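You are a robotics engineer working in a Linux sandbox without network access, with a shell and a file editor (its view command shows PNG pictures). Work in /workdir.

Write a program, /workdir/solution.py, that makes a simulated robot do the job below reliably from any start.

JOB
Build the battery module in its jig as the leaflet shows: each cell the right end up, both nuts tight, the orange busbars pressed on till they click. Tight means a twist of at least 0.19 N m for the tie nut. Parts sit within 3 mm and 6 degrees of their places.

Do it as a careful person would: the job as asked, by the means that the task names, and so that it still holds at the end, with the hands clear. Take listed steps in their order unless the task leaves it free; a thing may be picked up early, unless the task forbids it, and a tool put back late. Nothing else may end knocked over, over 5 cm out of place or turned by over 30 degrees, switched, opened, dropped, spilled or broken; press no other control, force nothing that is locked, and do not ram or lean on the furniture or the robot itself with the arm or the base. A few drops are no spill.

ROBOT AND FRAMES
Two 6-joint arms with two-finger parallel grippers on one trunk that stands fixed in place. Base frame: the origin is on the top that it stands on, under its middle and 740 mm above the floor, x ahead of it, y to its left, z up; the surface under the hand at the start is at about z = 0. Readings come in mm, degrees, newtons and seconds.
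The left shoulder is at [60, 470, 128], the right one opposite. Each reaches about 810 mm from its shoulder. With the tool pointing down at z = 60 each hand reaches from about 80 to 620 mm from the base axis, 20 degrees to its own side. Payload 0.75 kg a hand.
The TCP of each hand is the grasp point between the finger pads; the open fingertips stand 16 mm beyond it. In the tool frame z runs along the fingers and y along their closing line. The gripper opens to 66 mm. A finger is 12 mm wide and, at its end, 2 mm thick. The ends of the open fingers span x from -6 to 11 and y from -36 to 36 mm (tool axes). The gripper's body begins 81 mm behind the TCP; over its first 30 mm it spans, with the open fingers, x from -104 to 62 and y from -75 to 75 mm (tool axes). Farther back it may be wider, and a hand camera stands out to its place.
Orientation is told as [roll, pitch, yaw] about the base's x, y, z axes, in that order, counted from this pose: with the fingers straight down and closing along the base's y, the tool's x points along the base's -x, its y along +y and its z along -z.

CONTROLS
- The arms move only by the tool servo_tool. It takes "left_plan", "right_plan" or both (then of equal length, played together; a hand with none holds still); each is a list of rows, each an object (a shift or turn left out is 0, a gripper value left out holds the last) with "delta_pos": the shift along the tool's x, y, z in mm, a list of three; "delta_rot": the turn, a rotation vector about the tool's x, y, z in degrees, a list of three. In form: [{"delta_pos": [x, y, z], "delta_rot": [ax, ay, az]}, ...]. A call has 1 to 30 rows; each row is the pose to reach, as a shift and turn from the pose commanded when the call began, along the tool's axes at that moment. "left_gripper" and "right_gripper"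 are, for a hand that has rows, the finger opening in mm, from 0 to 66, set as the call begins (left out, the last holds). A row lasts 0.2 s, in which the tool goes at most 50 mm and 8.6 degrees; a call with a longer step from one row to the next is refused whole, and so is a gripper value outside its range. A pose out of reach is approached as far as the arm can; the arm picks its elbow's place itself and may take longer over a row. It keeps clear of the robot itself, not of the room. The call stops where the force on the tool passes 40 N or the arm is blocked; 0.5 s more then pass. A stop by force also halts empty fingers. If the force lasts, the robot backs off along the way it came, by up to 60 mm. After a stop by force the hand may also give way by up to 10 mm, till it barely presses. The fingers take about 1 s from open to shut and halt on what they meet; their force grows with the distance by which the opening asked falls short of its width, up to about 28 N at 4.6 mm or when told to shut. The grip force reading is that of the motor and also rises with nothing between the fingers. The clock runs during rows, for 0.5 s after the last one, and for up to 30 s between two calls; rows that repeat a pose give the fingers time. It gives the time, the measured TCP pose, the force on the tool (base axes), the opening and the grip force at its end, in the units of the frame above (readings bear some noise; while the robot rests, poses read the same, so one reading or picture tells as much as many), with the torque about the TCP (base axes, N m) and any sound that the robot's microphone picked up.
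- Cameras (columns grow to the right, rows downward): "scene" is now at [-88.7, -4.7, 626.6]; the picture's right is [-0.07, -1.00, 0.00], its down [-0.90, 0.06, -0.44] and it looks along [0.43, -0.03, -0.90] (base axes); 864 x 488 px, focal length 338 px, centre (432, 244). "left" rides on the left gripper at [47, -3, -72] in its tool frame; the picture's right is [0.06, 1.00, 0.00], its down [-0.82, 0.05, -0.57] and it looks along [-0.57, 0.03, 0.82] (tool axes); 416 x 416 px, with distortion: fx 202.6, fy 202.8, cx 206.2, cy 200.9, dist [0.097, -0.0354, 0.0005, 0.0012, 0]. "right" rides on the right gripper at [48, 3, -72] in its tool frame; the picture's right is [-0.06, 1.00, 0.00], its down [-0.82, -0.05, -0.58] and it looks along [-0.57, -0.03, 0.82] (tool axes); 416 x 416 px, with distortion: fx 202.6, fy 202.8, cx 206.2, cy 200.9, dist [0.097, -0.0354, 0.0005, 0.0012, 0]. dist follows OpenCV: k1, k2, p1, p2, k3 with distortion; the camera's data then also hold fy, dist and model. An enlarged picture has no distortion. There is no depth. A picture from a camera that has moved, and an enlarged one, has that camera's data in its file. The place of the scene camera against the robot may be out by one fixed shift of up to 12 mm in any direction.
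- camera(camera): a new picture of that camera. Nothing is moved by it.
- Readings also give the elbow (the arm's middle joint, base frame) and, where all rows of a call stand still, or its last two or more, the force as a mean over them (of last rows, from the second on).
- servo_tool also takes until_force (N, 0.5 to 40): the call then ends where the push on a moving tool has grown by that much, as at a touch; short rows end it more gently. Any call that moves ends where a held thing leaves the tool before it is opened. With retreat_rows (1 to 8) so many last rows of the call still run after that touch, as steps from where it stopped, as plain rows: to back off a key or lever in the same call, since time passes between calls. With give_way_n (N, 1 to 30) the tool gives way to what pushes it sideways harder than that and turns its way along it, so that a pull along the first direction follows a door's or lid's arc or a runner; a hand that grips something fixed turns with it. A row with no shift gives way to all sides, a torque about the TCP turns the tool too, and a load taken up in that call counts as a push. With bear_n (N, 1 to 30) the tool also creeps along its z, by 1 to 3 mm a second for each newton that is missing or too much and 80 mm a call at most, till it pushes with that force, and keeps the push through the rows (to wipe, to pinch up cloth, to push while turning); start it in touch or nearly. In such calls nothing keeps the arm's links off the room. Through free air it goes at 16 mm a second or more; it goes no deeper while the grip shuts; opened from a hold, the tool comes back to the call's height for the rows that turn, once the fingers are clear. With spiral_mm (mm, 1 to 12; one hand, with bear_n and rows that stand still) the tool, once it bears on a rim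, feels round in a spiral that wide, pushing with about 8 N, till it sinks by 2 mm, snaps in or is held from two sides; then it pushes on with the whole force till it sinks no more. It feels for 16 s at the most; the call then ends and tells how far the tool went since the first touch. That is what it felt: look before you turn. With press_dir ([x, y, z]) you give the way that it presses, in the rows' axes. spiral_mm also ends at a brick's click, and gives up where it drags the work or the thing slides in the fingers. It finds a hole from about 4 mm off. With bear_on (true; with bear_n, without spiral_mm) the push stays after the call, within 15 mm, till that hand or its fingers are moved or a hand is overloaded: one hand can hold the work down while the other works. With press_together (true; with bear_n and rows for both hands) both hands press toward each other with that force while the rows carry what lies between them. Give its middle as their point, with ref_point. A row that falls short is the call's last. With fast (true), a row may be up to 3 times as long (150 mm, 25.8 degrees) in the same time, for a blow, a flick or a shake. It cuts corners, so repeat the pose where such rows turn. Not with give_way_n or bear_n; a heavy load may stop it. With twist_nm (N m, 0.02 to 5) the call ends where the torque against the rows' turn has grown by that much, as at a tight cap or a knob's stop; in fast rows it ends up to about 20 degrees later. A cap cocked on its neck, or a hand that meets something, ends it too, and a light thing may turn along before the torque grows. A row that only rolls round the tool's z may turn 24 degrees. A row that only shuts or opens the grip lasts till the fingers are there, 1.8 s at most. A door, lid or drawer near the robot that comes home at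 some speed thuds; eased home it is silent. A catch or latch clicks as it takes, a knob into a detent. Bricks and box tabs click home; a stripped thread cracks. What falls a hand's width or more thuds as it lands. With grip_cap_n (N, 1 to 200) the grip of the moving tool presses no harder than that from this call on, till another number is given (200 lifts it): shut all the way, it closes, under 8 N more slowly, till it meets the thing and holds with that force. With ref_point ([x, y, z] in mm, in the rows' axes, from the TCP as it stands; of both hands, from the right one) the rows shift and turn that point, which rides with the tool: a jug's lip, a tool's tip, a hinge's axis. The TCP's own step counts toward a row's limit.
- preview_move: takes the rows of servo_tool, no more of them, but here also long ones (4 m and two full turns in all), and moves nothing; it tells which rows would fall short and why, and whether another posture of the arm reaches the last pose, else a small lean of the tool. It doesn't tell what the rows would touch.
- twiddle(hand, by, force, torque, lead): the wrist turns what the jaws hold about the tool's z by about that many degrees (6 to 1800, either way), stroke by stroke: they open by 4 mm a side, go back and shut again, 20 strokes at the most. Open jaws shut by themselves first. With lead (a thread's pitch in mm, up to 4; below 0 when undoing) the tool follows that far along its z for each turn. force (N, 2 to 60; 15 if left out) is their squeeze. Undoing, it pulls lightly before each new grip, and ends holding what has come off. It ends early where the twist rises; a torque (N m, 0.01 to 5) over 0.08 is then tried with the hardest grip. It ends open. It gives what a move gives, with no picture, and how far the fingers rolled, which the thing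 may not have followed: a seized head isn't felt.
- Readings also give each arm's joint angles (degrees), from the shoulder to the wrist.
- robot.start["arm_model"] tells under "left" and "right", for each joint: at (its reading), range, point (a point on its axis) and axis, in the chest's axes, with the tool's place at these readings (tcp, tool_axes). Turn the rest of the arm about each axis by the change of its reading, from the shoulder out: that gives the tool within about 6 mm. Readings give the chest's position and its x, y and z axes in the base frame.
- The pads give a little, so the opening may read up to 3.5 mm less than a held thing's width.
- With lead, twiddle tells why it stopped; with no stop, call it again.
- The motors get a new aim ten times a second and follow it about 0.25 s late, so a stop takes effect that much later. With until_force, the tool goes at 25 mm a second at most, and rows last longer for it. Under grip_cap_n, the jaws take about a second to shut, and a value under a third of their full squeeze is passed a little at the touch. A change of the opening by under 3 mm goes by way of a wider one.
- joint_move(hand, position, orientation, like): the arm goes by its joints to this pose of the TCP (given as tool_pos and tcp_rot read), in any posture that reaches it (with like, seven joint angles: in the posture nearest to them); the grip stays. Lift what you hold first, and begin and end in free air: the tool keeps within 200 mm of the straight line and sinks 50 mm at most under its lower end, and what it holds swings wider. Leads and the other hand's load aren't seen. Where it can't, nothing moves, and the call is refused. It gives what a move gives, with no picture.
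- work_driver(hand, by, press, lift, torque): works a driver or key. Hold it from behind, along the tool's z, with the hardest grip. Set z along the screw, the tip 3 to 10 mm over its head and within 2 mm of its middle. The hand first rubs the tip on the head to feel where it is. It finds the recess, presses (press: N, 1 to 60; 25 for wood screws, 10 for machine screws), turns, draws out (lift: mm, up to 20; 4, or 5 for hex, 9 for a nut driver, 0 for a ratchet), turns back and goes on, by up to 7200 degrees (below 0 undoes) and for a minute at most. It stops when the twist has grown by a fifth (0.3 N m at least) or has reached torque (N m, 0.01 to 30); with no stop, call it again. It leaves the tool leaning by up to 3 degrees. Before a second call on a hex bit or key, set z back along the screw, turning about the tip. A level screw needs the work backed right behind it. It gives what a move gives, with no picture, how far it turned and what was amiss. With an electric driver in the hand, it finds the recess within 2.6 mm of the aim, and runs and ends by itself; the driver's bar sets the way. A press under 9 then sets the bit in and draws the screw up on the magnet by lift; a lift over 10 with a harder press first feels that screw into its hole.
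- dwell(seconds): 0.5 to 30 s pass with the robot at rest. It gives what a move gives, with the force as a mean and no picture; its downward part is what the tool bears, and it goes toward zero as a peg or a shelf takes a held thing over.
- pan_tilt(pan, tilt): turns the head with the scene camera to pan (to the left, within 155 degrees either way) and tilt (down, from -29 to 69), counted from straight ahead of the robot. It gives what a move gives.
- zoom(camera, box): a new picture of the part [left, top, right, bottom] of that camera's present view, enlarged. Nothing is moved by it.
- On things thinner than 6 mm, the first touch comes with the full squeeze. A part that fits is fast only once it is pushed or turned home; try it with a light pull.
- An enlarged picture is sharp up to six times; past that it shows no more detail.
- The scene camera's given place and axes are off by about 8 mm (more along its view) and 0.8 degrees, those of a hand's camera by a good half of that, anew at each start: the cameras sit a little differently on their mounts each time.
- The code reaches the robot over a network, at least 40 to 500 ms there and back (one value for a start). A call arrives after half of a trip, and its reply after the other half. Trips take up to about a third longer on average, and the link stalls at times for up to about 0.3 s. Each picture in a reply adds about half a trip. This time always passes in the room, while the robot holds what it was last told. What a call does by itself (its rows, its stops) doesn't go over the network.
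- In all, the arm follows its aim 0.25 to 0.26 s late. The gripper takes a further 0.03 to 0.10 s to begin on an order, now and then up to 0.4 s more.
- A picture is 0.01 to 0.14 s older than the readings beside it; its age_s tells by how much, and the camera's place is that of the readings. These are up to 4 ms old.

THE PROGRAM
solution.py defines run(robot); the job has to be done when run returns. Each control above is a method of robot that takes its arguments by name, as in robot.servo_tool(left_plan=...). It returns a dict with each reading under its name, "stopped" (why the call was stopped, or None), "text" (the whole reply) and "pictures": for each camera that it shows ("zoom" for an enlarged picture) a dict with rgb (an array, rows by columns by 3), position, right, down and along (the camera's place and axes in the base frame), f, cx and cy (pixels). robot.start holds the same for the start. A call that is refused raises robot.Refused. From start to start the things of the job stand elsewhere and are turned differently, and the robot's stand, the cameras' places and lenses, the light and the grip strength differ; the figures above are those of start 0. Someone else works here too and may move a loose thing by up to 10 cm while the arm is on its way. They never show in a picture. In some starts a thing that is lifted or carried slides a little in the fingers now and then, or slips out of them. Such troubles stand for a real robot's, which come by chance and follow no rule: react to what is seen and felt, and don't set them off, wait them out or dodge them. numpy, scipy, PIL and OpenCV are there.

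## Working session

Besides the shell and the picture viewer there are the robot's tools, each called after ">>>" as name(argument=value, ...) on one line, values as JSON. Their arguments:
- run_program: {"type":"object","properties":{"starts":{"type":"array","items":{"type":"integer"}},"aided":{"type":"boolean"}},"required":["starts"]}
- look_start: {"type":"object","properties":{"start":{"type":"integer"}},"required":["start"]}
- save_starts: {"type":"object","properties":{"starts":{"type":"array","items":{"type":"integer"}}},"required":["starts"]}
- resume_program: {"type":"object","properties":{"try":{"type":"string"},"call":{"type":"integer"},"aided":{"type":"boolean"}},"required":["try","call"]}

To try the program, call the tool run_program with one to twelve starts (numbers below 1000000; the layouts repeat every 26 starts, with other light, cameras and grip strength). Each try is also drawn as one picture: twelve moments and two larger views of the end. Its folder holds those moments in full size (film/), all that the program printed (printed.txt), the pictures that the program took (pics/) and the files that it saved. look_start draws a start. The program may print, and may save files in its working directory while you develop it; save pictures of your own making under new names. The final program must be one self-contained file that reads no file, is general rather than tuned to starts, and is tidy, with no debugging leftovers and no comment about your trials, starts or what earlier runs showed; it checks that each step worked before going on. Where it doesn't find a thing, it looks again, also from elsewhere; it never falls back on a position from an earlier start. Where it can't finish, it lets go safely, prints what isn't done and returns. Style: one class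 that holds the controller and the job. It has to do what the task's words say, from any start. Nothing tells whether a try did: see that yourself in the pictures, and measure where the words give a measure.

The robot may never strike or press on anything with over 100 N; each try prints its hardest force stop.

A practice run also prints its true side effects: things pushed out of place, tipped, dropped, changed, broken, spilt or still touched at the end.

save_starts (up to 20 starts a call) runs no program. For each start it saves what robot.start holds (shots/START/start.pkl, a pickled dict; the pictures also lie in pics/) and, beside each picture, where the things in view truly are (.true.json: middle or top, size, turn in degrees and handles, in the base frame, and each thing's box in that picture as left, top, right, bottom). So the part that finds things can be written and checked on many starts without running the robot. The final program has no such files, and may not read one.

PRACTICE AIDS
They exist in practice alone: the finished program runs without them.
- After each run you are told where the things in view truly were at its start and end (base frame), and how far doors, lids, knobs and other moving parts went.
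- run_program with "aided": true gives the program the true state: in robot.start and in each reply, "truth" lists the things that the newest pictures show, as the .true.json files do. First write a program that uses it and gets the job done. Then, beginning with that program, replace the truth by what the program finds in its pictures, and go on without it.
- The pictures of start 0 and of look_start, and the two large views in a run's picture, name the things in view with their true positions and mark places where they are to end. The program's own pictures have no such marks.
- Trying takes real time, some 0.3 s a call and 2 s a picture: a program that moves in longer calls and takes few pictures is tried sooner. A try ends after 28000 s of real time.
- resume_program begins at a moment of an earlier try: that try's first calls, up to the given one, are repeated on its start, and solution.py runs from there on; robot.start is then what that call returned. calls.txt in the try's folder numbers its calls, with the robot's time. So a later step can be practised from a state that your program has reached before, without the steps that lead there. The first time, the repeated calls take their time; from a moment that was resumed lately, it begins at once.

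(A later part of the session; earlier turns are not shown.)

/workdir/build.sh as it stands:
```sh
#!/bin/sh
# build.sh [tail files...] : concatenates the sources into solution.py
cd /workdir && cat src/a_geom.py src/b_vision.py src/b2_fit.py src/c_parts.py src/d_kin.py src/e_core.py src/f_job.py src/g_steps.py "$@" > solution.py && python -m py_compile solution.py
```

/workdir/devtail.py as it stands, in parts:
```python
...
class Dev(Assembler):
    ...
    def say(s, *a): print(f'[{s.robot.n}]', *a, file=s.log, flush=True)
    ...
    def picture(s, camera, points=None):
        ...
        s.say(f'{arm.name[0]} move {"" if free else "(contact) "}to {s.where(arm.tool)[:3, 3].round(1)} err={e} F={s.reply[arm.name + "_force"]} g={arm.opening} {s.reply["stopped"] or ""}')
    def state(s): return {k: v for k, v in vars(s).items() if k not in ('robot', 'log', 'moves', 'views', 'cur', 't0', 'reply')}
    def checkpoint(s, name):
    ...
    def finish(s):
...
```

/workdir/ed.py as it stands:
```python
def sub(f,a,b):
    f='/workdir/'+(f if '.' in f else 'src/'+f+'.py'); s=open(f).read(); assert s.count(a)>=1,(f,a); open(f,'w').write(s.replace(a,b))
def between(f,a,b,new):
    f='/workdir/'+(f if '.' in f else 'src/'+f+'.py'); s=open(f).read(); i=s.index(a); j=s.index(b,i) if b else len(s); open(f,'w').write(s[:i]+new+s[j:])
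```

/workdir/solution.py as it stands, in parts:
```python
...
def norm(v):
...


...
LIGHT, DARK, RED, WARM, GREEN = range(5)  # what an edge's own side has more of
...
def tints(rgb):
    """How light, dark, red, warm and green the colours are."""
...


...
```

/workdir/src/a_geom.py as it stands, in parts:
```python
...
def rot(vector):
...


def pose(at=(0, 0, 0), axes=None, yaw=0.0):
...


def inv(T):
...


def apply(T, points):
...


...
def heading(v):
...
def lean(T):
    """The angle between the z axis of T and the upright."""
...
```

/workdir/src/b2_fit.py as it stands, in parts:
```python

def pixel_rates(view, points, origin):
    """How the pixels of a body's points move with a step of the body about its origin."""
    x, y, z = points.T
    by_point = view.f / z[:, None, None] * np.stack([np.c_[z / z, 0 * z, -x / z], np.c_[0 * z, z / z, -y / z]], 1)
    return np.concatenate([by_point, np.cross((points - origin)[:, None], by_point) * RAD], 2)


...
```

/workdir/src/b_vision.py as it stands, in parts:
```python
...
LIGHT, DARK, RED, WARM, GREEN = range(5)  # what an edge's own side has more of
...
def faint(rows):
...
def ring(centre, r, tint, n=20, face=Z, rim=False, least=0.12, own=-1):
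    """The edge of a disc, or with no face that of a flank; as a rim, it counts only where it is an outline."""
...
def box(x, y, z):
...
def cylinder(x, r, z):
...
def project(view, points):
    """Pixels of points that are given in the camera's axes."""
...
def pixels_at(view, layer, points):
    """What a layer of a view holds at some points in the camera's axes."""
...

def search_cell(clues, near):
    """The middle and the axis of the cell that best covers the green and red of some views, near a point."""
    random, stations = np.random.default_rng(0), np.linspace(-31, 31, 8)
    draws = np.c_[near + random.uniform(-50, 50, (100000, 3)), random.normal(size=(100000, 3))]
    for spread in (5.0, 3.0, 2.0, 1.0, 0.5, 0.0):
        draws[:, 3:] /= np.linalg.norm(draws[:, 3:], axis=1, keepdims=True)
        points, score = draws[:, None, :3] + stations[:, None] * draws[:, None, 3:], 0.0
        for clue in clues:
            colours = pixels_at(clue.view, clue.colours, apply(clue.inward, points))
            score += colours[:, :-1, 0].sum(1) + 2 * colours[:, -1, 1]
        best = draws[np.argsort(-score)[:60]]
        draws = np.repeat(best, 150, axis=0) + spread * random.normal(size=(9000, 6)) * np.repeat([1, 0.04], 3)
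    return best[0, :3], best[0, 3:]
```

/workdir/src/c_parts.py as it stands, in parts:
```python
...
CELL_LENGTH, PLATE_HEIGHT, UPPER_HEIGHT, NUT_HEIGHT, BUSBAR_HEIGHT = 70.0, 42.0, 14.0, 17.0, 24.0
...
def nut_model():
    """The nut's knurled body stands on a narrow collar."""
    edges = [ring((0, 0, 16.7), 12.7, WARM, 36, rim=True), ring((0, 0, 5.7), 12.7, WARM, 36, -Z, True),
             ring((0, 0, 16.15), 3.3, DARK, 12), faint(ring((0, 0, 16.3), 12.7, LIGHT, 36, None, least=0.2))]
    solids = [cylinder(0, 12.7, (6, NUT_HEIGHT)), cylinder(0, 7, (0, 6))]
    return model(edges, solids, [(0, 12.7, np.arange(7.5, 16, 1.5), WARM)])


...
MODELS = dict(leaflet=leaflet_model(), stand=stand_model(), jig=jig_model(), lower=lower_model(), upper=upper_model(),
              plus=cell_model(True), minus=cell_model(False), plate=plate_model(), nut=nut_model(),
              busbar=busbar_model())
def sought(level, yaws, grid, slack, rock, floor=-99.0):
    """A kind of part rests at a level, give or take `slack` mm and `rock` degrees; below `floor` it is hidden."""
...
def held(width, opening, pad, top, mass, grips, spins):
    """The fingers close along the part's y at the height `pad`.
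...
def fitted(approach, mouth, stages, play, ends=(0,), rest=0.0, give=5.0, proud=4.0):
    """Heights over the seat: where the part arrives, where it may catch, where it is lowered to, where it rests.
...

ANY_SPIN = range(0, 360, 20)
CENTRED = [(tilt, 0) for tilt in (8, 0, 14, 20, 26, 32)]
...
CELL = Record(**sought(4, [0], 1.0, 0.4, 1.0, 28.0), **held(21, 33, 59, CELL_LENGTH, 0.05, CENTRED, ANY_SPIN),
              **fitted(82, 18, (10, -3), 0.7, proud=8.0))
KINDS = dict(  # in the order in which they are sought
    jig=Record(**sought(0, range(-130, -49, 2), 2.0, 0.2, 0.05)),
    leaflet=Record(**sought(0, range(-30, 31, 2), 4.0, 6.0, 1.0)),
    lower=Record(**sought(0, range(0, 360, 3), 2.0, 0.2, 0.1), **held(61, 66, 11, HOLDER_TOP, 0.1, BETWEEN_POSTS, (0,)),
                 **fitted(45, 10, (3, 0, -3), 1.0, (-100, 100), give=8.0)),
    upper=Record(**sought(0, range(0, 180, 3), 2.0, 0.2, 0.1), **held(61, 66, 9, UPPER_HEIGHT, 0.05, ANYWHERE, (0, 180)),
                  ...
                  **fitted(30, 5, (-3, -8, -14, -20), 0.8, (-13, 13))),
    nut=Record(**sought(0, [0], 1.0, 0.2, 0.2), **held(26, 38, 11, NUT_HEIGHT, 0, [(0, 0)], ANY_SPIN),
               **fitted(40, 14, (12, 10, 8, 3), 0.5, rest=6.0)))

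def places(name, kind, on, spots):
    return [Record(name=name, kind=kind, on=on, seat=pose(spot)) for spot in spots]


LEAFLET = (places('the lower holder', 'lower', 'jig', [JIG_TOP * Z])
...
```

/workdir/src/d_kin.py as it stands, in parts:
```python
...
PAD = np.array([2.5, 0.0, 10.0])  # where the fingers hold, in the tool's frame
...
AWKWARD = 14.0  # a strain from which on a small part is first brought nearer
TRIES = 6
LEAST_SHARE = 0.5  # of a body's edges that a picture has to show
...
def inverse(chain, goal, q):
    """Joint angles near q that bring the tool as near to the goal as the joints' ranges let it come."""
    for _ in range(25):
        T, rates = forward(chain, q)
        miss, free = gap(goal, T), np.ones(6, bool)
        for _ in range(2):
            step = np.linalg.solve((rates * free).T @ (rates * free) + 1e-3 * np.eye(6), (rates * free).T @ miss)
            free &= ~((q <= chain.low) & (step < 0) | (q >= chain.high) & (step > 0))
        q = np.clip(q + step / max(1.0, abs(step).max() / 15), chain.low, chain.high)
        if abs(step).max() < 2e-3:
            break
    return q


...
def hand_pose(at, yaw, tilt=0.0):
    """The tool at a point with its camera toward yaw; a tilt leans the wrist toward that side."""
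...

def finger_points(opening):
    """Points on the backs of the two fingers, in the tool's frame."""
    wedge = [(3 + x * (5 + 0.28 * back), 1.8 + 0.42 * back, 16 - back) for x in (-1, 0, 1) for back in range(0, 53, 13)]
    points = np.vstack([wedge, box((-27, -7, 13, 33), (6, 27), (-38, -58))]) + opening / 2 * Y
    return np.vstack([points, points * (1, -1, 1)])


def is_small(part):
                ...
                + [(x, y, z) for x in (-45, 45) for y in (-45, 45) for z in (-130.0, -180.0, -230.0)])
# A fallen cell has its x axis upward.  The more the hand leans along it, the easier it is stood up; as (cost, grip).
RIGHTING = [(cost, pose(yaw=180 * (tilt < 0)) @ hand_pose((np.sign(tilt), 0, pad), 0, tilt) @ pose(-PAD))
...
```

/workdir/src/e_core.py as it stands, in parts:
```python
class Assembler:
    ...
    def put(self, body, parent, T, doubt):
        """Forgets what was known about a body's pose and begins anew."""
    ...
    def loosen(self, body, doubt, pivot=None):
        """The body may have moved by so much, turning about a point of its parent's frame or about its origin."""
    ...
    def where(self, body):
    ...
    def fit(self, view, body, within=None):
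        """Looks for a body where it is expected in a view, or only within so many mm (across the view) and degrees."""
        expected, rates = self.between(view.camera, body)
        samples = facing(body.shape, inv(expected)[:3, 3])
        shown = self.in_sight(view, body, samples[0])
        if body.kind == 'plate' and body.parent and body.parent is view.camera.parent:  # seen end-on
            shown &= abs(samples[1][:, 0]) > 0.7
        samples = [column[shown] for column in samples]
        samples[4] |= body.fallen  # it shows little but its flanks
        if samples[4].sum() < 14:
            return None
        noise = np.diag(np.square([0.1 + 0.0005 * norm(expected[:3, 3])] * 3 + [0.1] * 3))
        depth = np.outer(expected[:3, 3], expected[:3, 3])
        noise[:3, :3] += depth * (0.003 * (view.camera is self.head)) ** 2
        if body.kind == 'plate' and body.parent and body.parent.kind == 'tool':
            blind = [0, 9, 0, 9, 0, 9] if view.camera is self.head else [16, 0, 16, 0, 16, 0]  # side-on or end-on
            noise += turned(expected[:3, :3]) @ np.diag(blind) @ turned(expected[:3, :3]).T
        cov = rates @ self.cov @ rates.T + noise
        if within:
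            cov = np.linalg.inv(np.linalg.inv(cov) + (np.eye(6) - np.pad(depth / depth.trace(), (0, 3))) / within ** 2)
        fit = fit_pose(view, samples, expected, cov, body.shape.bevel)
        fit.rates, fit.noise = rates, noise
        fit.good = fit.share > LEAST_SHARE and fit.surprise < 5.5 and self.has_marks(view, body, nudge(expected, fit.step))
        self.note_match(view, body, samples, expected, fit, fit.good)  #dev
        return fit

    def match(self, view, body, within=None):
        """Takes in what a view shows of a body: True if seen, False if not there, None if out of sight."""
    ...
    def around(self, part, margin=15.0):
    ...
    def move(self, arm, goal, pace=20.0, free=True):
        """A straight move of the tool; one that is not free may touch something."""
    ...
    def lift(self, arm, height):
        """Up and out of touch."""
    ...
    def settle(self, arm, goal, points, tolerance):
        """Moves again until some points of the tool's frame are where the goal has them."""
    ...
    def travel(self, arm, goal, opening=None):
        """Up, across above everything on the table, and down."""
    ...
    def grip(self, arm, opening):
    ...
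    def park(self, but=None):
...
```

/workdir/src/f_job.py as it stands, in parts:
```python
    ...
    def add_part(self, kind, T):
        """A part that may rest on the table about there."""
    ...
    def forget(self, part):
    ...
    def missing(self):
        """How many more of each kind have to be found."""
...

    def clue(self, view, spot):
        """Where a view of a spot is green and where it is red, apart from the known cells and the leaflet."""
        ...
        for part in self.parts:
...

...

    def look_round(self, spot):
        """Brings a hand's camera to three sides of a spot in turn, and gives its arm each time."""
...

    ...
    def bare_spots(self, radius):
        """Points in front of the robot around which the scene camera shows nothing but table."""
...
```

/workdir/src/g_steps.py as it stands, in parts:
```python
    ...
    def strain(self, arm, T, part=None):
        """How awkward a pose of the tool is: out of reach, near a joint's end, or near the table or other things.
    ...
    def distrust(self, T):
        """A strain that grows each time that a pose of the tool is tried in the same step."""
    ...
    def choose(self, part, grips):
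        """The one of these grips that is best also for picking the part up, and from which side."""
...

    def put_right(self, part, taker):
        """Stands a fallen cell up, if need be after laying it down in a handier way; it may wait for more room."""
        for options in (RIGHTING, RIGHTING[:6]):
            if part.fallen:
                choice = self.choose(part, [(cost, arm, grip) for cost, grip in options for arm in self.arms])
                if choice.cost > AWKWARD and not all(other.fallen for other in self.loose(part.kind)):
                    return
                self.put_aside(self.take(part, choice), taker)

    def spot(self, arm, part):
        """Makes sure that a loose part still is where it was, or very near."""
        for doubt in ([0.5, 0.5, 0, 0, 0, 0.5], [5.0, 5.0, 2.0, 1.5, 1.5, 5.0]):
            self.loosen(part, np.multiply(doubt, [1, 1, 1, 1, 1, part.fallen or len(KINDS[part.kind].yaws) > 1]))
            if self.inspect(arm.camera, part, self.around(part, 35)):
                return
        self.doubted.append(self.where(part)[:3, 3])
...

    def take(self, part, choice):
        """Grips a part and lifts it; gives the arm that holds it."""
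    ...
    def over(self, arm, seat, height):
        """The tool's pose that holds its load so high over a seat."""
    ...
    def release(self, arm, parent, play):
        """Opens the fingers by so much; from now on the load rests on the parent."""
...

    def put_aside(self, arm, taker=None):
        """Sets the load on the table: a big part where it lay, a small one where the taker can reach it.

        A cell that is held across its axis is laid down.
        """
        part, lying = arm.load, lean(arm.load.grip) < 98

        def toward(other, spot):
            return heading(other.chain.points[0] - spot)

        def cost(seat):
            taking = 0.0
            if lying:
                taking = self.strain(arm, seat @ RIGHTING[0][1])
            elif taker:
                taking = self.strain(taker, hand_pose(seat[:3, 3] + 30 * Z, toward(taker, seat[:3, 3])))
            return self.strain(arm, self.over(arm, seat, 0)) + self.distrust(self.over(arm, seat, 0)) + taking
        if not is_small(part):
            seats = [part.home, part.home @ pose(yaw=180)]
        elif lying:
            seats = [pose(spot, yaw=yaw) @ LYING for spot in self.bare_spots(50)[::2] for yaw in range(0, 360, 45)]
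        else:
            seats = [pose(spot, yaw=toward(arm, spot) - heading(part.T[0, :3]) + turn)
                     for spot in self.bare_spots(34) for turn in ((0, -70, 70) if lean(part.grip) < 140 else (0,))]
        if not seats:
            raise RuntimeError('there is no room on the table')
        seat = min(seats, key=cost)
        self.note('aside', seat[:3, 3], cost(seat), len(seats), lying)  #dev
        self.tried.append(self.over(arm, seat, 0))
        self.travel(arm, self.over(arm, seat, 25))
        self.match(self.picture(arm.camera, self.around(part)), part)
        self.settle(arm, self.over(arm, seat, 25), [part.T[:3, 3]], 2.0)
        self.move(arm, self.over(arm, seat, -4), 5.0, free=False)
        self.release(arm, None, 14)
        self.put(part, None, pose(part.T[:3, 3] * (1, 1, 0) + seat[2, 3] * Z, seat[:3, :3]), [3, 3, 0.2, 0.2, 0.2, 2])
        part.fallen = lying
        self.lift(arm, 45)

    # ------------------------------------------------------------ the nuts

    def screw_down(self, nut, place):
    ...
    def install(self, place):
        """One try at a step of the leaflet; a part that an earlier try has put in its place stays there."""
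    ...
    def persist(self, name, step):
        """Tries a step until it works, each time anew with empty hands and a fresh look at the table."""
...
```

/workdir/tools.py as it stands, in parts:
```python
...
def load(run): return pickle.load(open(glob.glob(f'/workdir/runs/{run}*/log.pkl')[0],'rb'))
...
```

View /workdir/pics/m.png

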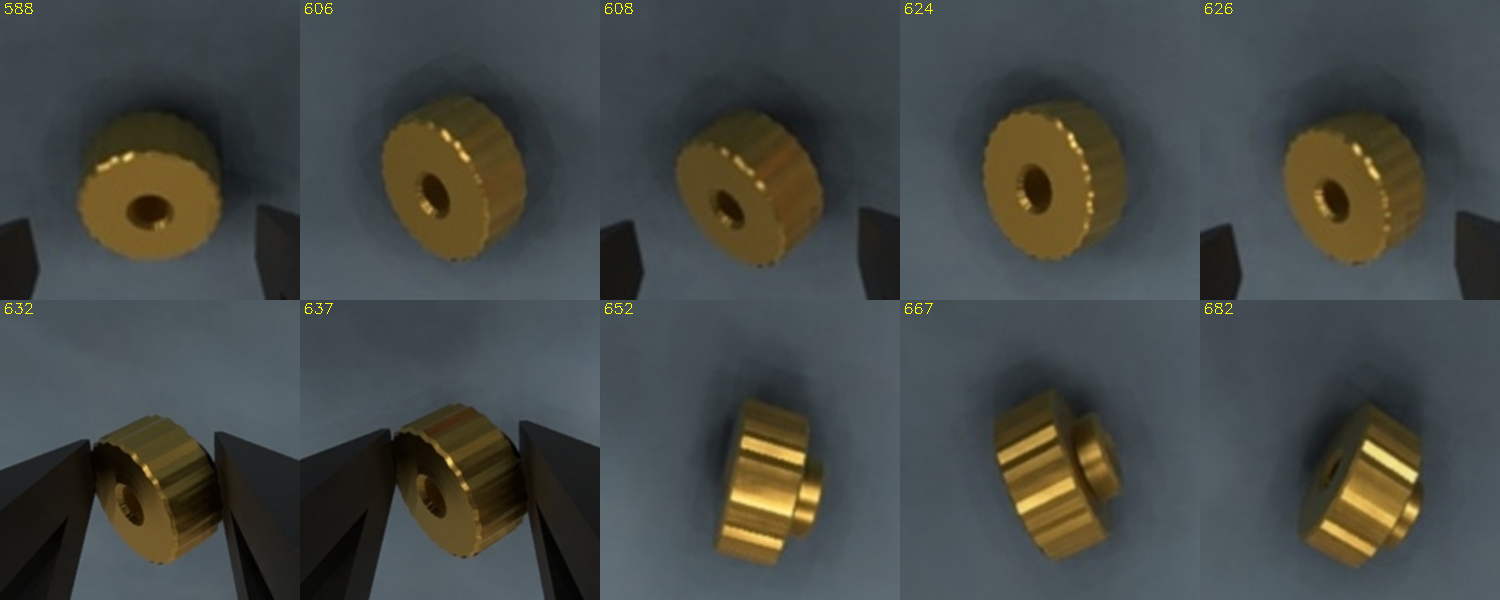

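```bash
cd /workdir; python - <<'E'
import glob,re,numpy as np,collections
np.set_printoptions(precision=1,suppress=True,linewidth=170)
tot=collections.Counter()
for f in sorted(glob.glob('runs/04[17]*/log.txt')+glob.glob('runs/03[3-9]*/log.txt')+glob.glob('runs/040*/log.txt')+glob.glob('runs/046*/log.txt')):
    kind=None; seq=[]; out=[]
    for l in open(f):
        if '** choice' in l: kind=l.split()[3]; ch=l
        if '** gripped' in l: seq=[]
        if '** lowered' in l or '** pressed' in l: seq=None
        m=re.search(r'in hand \[(.*)\]',l)
        if m and seq is not None:
            v=np.array(m.group(1).split(),float); seq.append(v)
            if len(seq)==2:
                tot[kind]+=1
                d=seq[1]-seq[0]
                if np.linalg.norm(d[:3])>2.5 and np.linalg.norm(d[:3])<40: out.append(f'{kind}{l.split()[0]}{d[:3]}')
    if out: print(f.split('/')[1],' '.join(out))
print(tot)
E
python - <<'E'
import pickle,numpy as np,glob,sys,collections
sys.path.insert(0,'/workdir')
import solution
np.set_printoptions(precision=2,suppress=True,linewidth=170)
sh=collections.defaultdict(list)
for f in sorted(glob.glob('/workdir/runs/04[167]*/dev.pkl')):
    if '137' in f: continue
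    d=pickle.load(open(f,'rb'))
    for c in d['views']:
        for i,m in enumerate(c['matches']):
            if m['kind']=='nut' and m['found']: sh[(c['cam']=='scene',m['parent'],i==0)].append(m['share'])
for k,v in sh.items(): print(k,len(v),np.percentile(v,[0,1,5,10,25,50]))
E
```

```text
033_start6 minus[187][0.4 1.5 2.4] minus[214][-0.2 -1.3  2.7]
033_start7 plus[548][-3.   3.   0.9]
033_start8 lower[92][-3.5 -0.1  8.9]
038_start3 plate[354][0.1 1.3 3.1]
041_start52 upper[425][0.5 0.  3.7]
041_start60 busbar[825][ 0.5 -0.2  5.9]
041_start63 minus[197][ 2.7 -0.2 -1.9]
046_start114 busbar[799][0.2 0.  4.6]
047_start130 minus[220][-2.1  0.4  2.1]
047_start131 minus[166][ 5.9  0.5 -4.1]
047_start137 plus[248][0.1 0.4 2.5]
047_start142 minus[151][-1.3  0.5  4.6]
Counter({'minus': 224, 'plus': 213, 'busbar': 90, 'nut': 71, 'lower': 54, 'upper': 35, 'plate': 34})
(False, None, False) 116 [0.59 0.59 0.74 0.8  0.88 0.99]
(False, None, True) 148 [0.65 0.71 0.74 0.76 0.81 0.88]
(False, 'tool', True) 399 [0.79 0.84 0.88 0.9  0.93 0.97]
(False, 'upper', True) 786 [0.59 0.7  0.8  0.85 0.91 0.97]
(False, 'upper', False) 318 [0.63 0.76 0.83 0.86 0.89 0.95]
```

```bash
cd /workdir; cat > t44.py <<'E'
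import cv2,numpy as np,pickle,sys,glob
from solution import *
ims=[]
for f in sorted(glob.glob('runs/047*/dev.pkl')):
    d=pickle.load(open(f,'rb')); got={'scene':0,'hand':0}
    for c in d['views']:
        ms=[m for m in c['matches'] if m['kind']=='nut' and m['parent'] is None and m['found']]
        key='scene' if c['cam']=='scene' else 'hand'
        if ms and not got[key]:
            got[key]=1; m=ms[0]
            im=cv2.imdecode(c['im'],1); u=(m['T'][:2,3]/m['T'][2,3]*c['f']+c['centre']).astype(int); r=int(60*c['f']/m['T'][2,3])
            im=cv2.copyMakeBorder(im,400,400,400,400,0)[u[1]-r+400:u[1]+r+400,u[0]-r+400:u[0]+r+400]
            t=tints(im[:,:,::-1].astype(np.float32))
            mask=(t[...,WARM]>0.25)&(t[...,RED]<0.55*t[...,WARM])&(t[...,RED]>-0.1)
            both=np.hstack([cv2.resize(im,(150,150)),cv2.resize(np.dstack([mask*255]*3).astype(np.uint8),(150,150))]); ims.append(both)
while len(ims)%5: ims.append(ims[0]*0)
cv2.imwrite('pics/m.png',np.vstack([np.hstack(ims[i:i+5]) for i in range(0,len(ims),5)]))
E
python t44.py
```

```text
(no output)
```

View /workdir/pics/m.png

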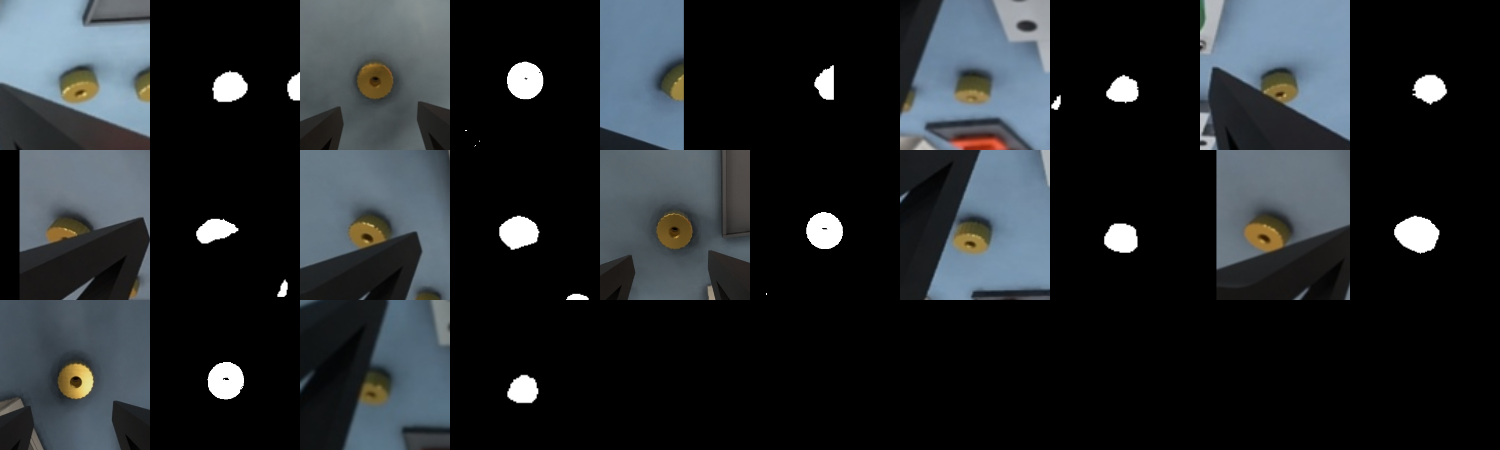

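```bash
cd /workdir; python - <<'E'
from ed import *
between('b_vision','def search_cell','def pixel_rates','''def colour_masks(view):
    """Where a view is green, red and brassy."""
    red, warm, green = (view.tints[..., tint] for tint in (RED, WARM, GREEN))
    return np.dstack([(green > 0.3) & (red < 0), red > 0.4, (warm > 0.2) & (red > -0.2) & (red < 0.55 * warm)])


def search_colours(clues, probes, centre, span):
    """Score and pose at which a round part's probes best cover their colours in some views.

    The pose is sought within a span around a centre, both given as a place, a heading and a tilt.
    """
    random = np.random.default_rng(0)
    draws = centre + span * random.uniform(-1, 1, (800000 // len(probes), 5))
    for spread in (5.0, 3.0, 2.0, 1.0, 0.5, 0.0):
        axes = Rotation.from_euler('ZY', draws[:, 3:] * (1, -1), degrees=True).as_matrix()
        points = draws[:, None, :3] + probes[:, :3] @ axes.transpose(0, 2, 1)
        colours = sum(pixels_at(clue.view, clue.colours, apply(clue.inward, points)) for clue in clues)
        scores = (colours * probes[:, 3:]).sum((1, 2))
        best = np.argsort(-scores)[:60]
        found = scores[best[0]], pose(draws[best[0], :3], axes[best[0]])
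        draws = np.repeat(draws[best], 150, axis=0) + spread * random.normal(size=(9000, 5)) * (1, 1, 1, 3, 2.5)
        draws[:, [2, 4]] = np.clip(draws, centre - span, centre + span)[:, [2, 4]]
    return found


''')
sub('c_parts','''    edges = [ring((0, 0, 16.7), 12.7, WARM, 36, rim=True), ring((0, 0, 5.7), 12.7, WARM, 36, -Z, True),
             ring((0, 0, 16.15), 3.3, DARK, 12), faint(ring((0, 0, 16.3), 12.7, LIGHT, 36, None, least=0.2))]
''','''    edges = [ring((0, 0, 16.7), 12.7, WARM, 36, rim=True), ring((0, 0, 5.7), 12.7, WARM, 36, -Z, True),
             ring((0, 0, 16.15), 3.3, DARK, 12), faint(ring((0, 0, 16.3), 12.7, LIGHT, 36, None, least=0.2)),
             ring((0, 0, 0.85), 3.3, DARK, 12, -Z, least=0.3), faint(ring((0, 0, 0.3), 6.8, WARM, 18, -Z, True))]
''')
sub('c_parts','''ANY_SPIN = range''','''def rolling(probes, blur, rests, righting):
    """A round part may fall over; it is then found by probes about its middle, which weigh green, red and brass.

    It rests at one of some tilts, or with none given anyhow.  It is stood up by grips that are given as
    (cost, tilt of the hand against its axis, pad), those that suit a lying part best coming first.
    """
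    return dict(probes=np.array(probes), blur=blur, rests=rests, righting=righting)


ANY_SPIN = range''')
sub('c_parts','''              **fitted(82, 18, (10, -3), 0.7, proud=8.0))
''','''              **fitted(82, 18, (10, -3), 0.7, proud=8.0),
              **rolling([(0, 0, z, z < 30, 2 * (z > 30), 0) for z in np.linspace(-31, 31, 8)], 4.0, (),
                        [(0, 58, 59), (0, 35, 59), (0, 10, 59), (1, 70, 59), (3, 78, 59), (2, 58, 45), (12, 140, 12)]
                        + [(9 + (pad != 35), tilt, pad) for pad in (35, 55, 15) for tilt in (90, -90)]))
NUT = Record(**sought(0, [0], 1.0, 0.2, 0.2), **held(26, 38, 11, NUT_HEIGHT, 0, [(0, 0)], ANY_SPIN),
             **fitted(40, 14, (12, 10, 8, 3), 0.5, rest=6.0),
             **rolling([(*point, 0, 0, 1) for r, z in ((11.7, (-2, 7.5)), (5.8, (-7.5,))) for point in cylinder(0, r, z)],
                       1.0, (0, 44, 90, 180),
                       [(0, 48, 11), (0, 35, 11), (0, 20, 11), (16, 90, 11), (16, -90, 11), (8, 138, 6.5),
                        (30, 180, 8)]))
''')
between('c_parts',"    nut=Record(","\n\n\ndef places","    nut=NUT)")
between('d_kin','# A fallen cell has its x axis',None,'')
sub('d_kin','''def finger_points(opening):''','''def righting_grips(kind):
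    """Cost and grip for each way of taking a fallen part, whose x axis points upward."""
    return [(cost, pose(yaw=180 * (tilt < 0)) @ hand_pose((0, 0, pad), 0, tilt) @ pose(-PAD))
            for cost, tilt, pad in KINDS[kind].righting]


def tilt_after(grip):
    """The tilt at which a part that is held in this way is set down."""
    return 0 if lean(grip) > 98 else 90 if lean(grip) > 20 else 180


def at_rest(kind, tilt):
    """A part on the table with its middle over the origin, tilted so that its x axis points upward."""
    axes = rot(-tilt * Y)
    return pose(-axes[:, 2] * (1, 1, 0) * KINDS[kind].top / 2 - (MODELS[kind].corners @ axes[2]).min() * Z, axes)


def finger_points(opening):''')
between('f_job','    def clue(','    def look_round','''    def clue(self, view, spot, blur):
        """The colours in a view of a spot that no known part explains, blurred by so many mm."""
        inward, unknown = inv(self.where(view.camera)), np.ones(view.size[::-1], np.uint8)
        for part in self.parts:
            corners = apply(inward @ self.where(part), part.shape.corners)
            if part.kind not in ('jig', 'lower', 'upper') and corners[:, 2].min() > 20:
                cv2.fillConvexPoly(unknown, cv2.convexHull(project(view, corners).astype(np.int32)), 0)
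        colours = np.float32((colour_masks(view) - 0.3) * cv2.erode(unknown, np.ones((7, 7), np.uint8))[..., None])
        return Record(view=view, inward=inward,
                      colours=cv2.GaussianBlur(colours, (0, 0), blur * view.f / apply(inward, spot)[2]))

    def find_stray(self, kinds, views):
        """Looks for a cell or nut that has got away where the most of its colour is that no known part explains."""
        spec, best = KINDS[kinds[0]], Record(colour=0.15, spot=None)
        for view, (x, y) in views:
            grid = box(np.arange(*x, 4.0), np.arange(*y, 4.0), [spec.top / 2])
            clue = self.clue(view, grid.mean(0), 4.0)
            colour = pixels_at(view, clue.colours, apply(clue.inward, grid)) @ spec.probes[0, 3:]
            if colour.max() > best.colour:
                best = Record(colour=colour.max(), spot=grid[colour.argmax()], view=view)
        if best.spot is not None:
            self.examine(kinds, best.spot, best.view)
            self.park()

    def examine(self, kinds, spot, overview):
        """Adds the cell or nut that is near a spot, however it lies."""
        spec = KINDS[kinds[0]]
        clues = [self.clue(overview, spot, 4.0)]
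        for arm in self.look_round(spot):
            view = self.picture(arm.camera, spot + box(*[(-80, 80)] * 3))
            for part in self.parts:
                self.match(view, part)
            clues.append(self.clue(view, spot, spec.blur))
        heights = [apply(at_rest(kinds[0], tilt), spec.top / 2 * Z)[2] for tilt in spec.rests]
        ranges = [(np.r_[spot[:2], z, 0, tilt], np.array([40, 40, 1, 180, 0])) for z, tilt in zip(heights, spec.rests)]
        found = [search_colours(clues, spec.probes, *limits)
                 for limits in ranges or [(np.r_[spot, 0, 90], np.array([50, 50, 50, 180, 90]))]]
        middle = max(found, key=lambda result: result[0])[1]
        self.note_clues(kinds, spot, clues, found)  #dev
        kind = max(kinds, key=lambda kind: 0.7 - middle[2, 2] if kind == 'minus' else middle[2, 2])
        for flip in {'plus': (0, 180), 'minus': (180, 0), 'nut': (0,)}[kind]:
            part = self.add_part(kind, np.eye(4))
            self.put(part, None, middle @ pose(axes=rot(flip * X)) @ pose(-spec.top / 2 * Z), np.zeros(6))
            self.loosen(part, [2, 2, 1, 1, 1, 8] if spec.rests else [3, 3, 7, 8, 8, 6], middle[:3, 3])
            part.floor, part.fallen = part.floor if abs(middle[2, 2]) > 0.7 else -99.0, lean(part.T) > 18
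            self.note('stray', kind, 0, middle[:3, 3], part.T[:3, 2])  #dev
            if self.match(view, part):
                self.match(overview, part)
                return
            self.forget(part)

''')
sub('f_job','''        for _ in range(2):
            short = [kind for kind in Counter(self.missing()).elements() if KINDS[kind] is CELL]
            if 0 < len(short) <= 2:
                self.find_stray(short, views)
''','''        for spec in (CELL, CELL, NUT):
            short = [kind for kind in Counter(self.missing()).elements() if KINDS[kind] is spec]
            if 0 < len(short) <= (2 if self.built else 1 + (spec is CELL)):
                self.find_stray(short, views)
''')
sub('e_core',"samples[4] |= body.fallen  # it shows little but its flanks","samples[4] |= body.fallen and body.kind != 'nut'  # a lying cell shows little but its flanks")
between('g_steps','    def put_right','    def spot(','''    def put_right(self, part, taker):
        """Stands a fallen part up, a quarter turn at a time; it may wait for more room.

        At first it may also be set down as it lies, but in a handier place.
        """
        most = lean(part.T) + 20
        while part.fallen:
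            choice = self.choose(part, [(cost, arm, grip) for cost, grip in righting_grips(part.kind)
                                        for arm in self.arms if tilt_after(grip) < most])
            if choice.cost > AWKWARD and not all(other.fallen for other in self.loose(part.kind)):
                return
            self.put_aside(self.take(part, choice), taker)
            most = tilt_after(choice.grip)

''')
between('g_steps','    def put_aside','    # ------------------------------------------------------------ the nuts','''    def put_aside(self, arm, taker=None):
        """Sets the load on the table: a big part where it lay, a small one where it is best taken next."""
        part, tilt = arm.load, tilt_after(arm.load.grip)

        def toward(other, spot):
            return heading(other.chain.points[0] - spot)

        def cost(seat):
            taking, T = 0.0, self.over(arm, seat, 0)
            if tilt:
                taking = self.strain(arm, seat @ next(grip for _, grip in righting_grips(part.kind)
                                                      if tilt_after(grip) == tilt - 90))
            elif taker:
                taking = self.strain(taker, hand_pose(seat[:3, 3] + 30 * Z, toward(taker, seat[:3, 3])))
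            return self.strain(arm, T) + self.distrust(T) + taking
        if not is_small(part):
            seats = [part.home, part.home @ pose(yaw=180)]
        elif tilt:
            seats = [pose(spot, yaw=yaw) @ at_rest(part.kind, tilt)
                     for spot in self.bare_spots(50)[::2] for yaw in range(0, 360, 45)]
        else:
            seats = [pose(spot, yaw=toward(arm, spot) - heading(part.T[0, :3]) + turn)
                     for spot in self.bare_spots(34) for turn in ((0, -70, 70) if lean(part.grip) < 140 else (0,))]
        if not seats:
            raise RuntimeError('there is no room on the table')
        seat = min(seats, key=cost)
        self.note('aside', seat[:3, 3], cost(seat), len(seats), tilt)  #dev
        self.tried.append(self.over(arm, seat, 0))
        self.travel(arm, self.over(arm, seat, 25))
        seen = self.match(self.picture(arm.camera, self.around(part)), part)
        self.settle(arm, self.over(arm, seat, 25), [part.T[:3, 3]], 2.0)
        self.move(arm, self.over(arm, seat, -2 if part.kind == 'nut' else -4), 5.0, free=False)
        self.release(arm, None, 14)
        self.put(part, None, pose(part.T[:3, 3] * (1, 1, 0) + seat[2, 3] * Z, seat[:3, :3]), [3, 3, 0.2, 0.2, 0.2, 2])
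        part.fallen = tilt > 0
        self.lift(arm, 45)
        if not seen and is_small(part):
            self.forget(part)
            raise RuntimeError('it sat badly in the hand when it was set down')

''')
sub('d_kin','TRIES = 6','TRIES = 8')
sub('devtail.py','''    def state(s):''','''    def note_clues(s, kinds, spot, clues, found):
        s.say('** scores', [round(float(f[0]), 1) for f in found])
        pickle.dump(dict(kinds=kinds, spot=spot, truth=s.robot.truth, clues=[dict(im=cv2.imencode('.jpg', np.clip(c.view.rgb[:, :, ::-1], 0, 255).astype(np.uint8), [1, 97])[1], f=c.view.f, centre=c.view.centre, inward=c.inward) for c in clues]), open(f'clues_{s.robot.n}.pkl', 'wb'))
    def state(s):''')
E
tail -12 src/d_kin.py; cat > x9.py <<'E'
class NutDropper(Dev):
    def true_nut(s, near):
        ts = [t for t in s.robot.truth or [] if 'nut' in t['name']]
        return min(ts, key=lambda t: norm(np.subtract(t['centre'], near))) if ts else None
    def feed_in(s, arm, place):
        if s.left == 0: raise SystemExit
        s.left -= 1
        part = arm.load; t = s.true_nut(s.where(part)[:3, 3]); s.say('** HELD', t and (t['centre'], t['tilt']))
        at = np.r_[s.rng.uniform(380, 500), s.rng.uniform(200, 300) * arm.side, s.rng.uniform(40, 130)]
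        if arm.side > 0: at[:2] = s.rng.uniform(130, 200), s.rng.uniform(60, 120)
        s.travel(arm, hand_pose(at, heading(arm.chain.points[0] - at) + s.rng.uniform(-90, 90), s.rng.uniform(0, 45)))
        s.grip(arm, 34); s.grip(arm, 0); s.say('** DROP', at.round()); s.tried = []
        raise RuntimeError('dropped on purpose')
    def note(s, *a):
        super().note(*a)
        if a[0] == 'stray':
            t = s.true_nut(a[3])
            if t: s.say('** truth', t['centre'], t['yaw'], t['tilt'])
TRIES = 22
def run(robot):
    s = NutDropper(robot); s.rng = np.random.default_rng(int(robot.start['left_tool_pos'][0] * 10)); s.left = 6
    try:
        s.persist('the jig', s.set_up)
        s.forget(s.loose('nut')[1]) if 0 else None
        place = Record(name='a nut', kind='nut', on='jig', seat=pose((106, 0, 89)))
        keep = s.loose('nut')[0]; other = s.loose('nut')[1]
        loose = s.loose
        s.loose = lambda kind: [p for p in loose(kind) if p is not other]
        s.todo = [p for p in s.todo if p.kind != 'nut'] + [place]
        s.persist('a nut', lambda: s.install(place))
    except SystemExit:
        pass
    finally:
        s.finish()
E
./build.sh devtail.py x9.py
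```

```text
HAND = np.array([(x, y, -81.0) for x in (-104, -80, -55, -30, 0, 30, 62) for y in (-75, -50, -25, 0, 25, 50, 75)]
                + [(x, y, -60.0) for x in (35, 62) for y in (-15, 15)]
                + [(x, y, -38.0) for x in (-27, 33) for y in (-60, 60)]
                + [(x, y, z) for x in (-45, 45) for y in (-45, 45) for z in (-130.0, -180.0, -230.0)])
# A fallen cell has its x axis upward.  The more the hand leans along it, the easier it is stood up; as (cost, grip).
RIGHTING = [(cost, pose(yaw=180 * (tilt < 0)) @ hand_pose((np.sign(tilt), 0, pad), 0, tilt) @ pose(-PAD))
            for cost, tilt, pad in ((0, 58, 59), (0, 35, 59), (0, 10, 59), (1, 70, 59), (3, 78, 59), (2, 58, 45),
                                    (9, 90, 35), (9, -90, 35), (10, 90, 55), (10, -90, 55), (10, 90, 15), (10, -90, 15),
                                    (12, 140, 12))]
LYING = pose((CELL_LENGTH / 2, 0, 10.5), rot(-90 * Y))Traceback (most recent call last):
  File "<stdin>", line 2, in <module>
  File "/workdir/ed.py", line 4, in between
    f='/workdir/'+(f if '.' in f else 'src/'+f+'.py'); s=open(f).read(); i=s.index(a); j=s.index(b,i) if b else len(s); open(f,'w').write(s[:i]+new+s[j:])
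                                                                                         ~~~~~~~^^^^^
ValueError: substring not found
```

```bash
cd /workdir; grep -n "^def " src/b_vision.py src/b2_fit.py; head -c 200 src/b2_fit.py; tail -c 100 src/b_vision.py
```

```text
src/b_vision.py:11:def edge_rows(points, along, inward, face, other, tint, least=0.12):
src/b_vision.py:17:def faint(rows):
src/b_vision.py:21:def line(a, b, inward, face, tint, other=(0, 0, 0), step=3.0):
src/b_vision.py:27:def ring(centre, r, tint, n=20, face=Z, rim=False, least=0.12, own=-1):
src/b_vision.py:35:def top(x, y, z, tint, sides='xXyY', step=3.0):
src/b_vision.py:42:def outline(x, y, z, tint, skip='', step=3.0):
src/b_vision.py:54:def box(x, y, z):
src/b_vision.py:58:def cylinder(x, r, z):
src/b_vision.py:62:def model(edges, solids, flanks=(), marks=(), bevel=0.15):
src/b_vision.py:69:def hidden(shape, eye, points, grow):
src/b_vision.py:79:def depth_in(shape, points):
src/b_vision.py:84:def facing(shape, eye):
src/b_vision.py:104:def tints(rgb):
src/b_vision.py:112:def camera_pose(picture):
src/b_vision.py:117:def make_view(picture):
src/b_vision.py:124:def project(view, points):
src/b_vision.py:129:def in_picture(view, points, margin=3):
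src/b_vision.py:134:def pixels_at(view, layer, points):
src/b_vision.py:140:def frame_around(view, points, most):
src/b_vision.py:149:def edge_normals(view, points, along, inward):
src/b_vision.py:157:def contrast(view, pixels, normals, tint, width):
src/b_vision.py:165:def find_edges(view, pixels, normals, tint, reach):
src/b_vision.py:190:def search_table(view, camera, shape, level, area, yaws, grid=2.0):
src/b_vision.py:226:def search_cell(clues, near):
src/b2_fit.py:3:def pixel_rates(view, points, origin):
src/b2_fit.py:10:def rough_step(view, samples, start, cov):
src/b2_fit.py:33:def fit_pose(view, samples, start, cov, bevel):


def pixel_rates(view, points, origin):
    """How the pixels of a body's points move with a step of the body about its origin."""
    x, y, z = points.T
    by_point = view.f / z[:, None, None] * nppread * random.normal(size=(9000, 6)) * np.repeat([1, 0.04], 3)
    return best[0, :3], best[0, 3:]
```

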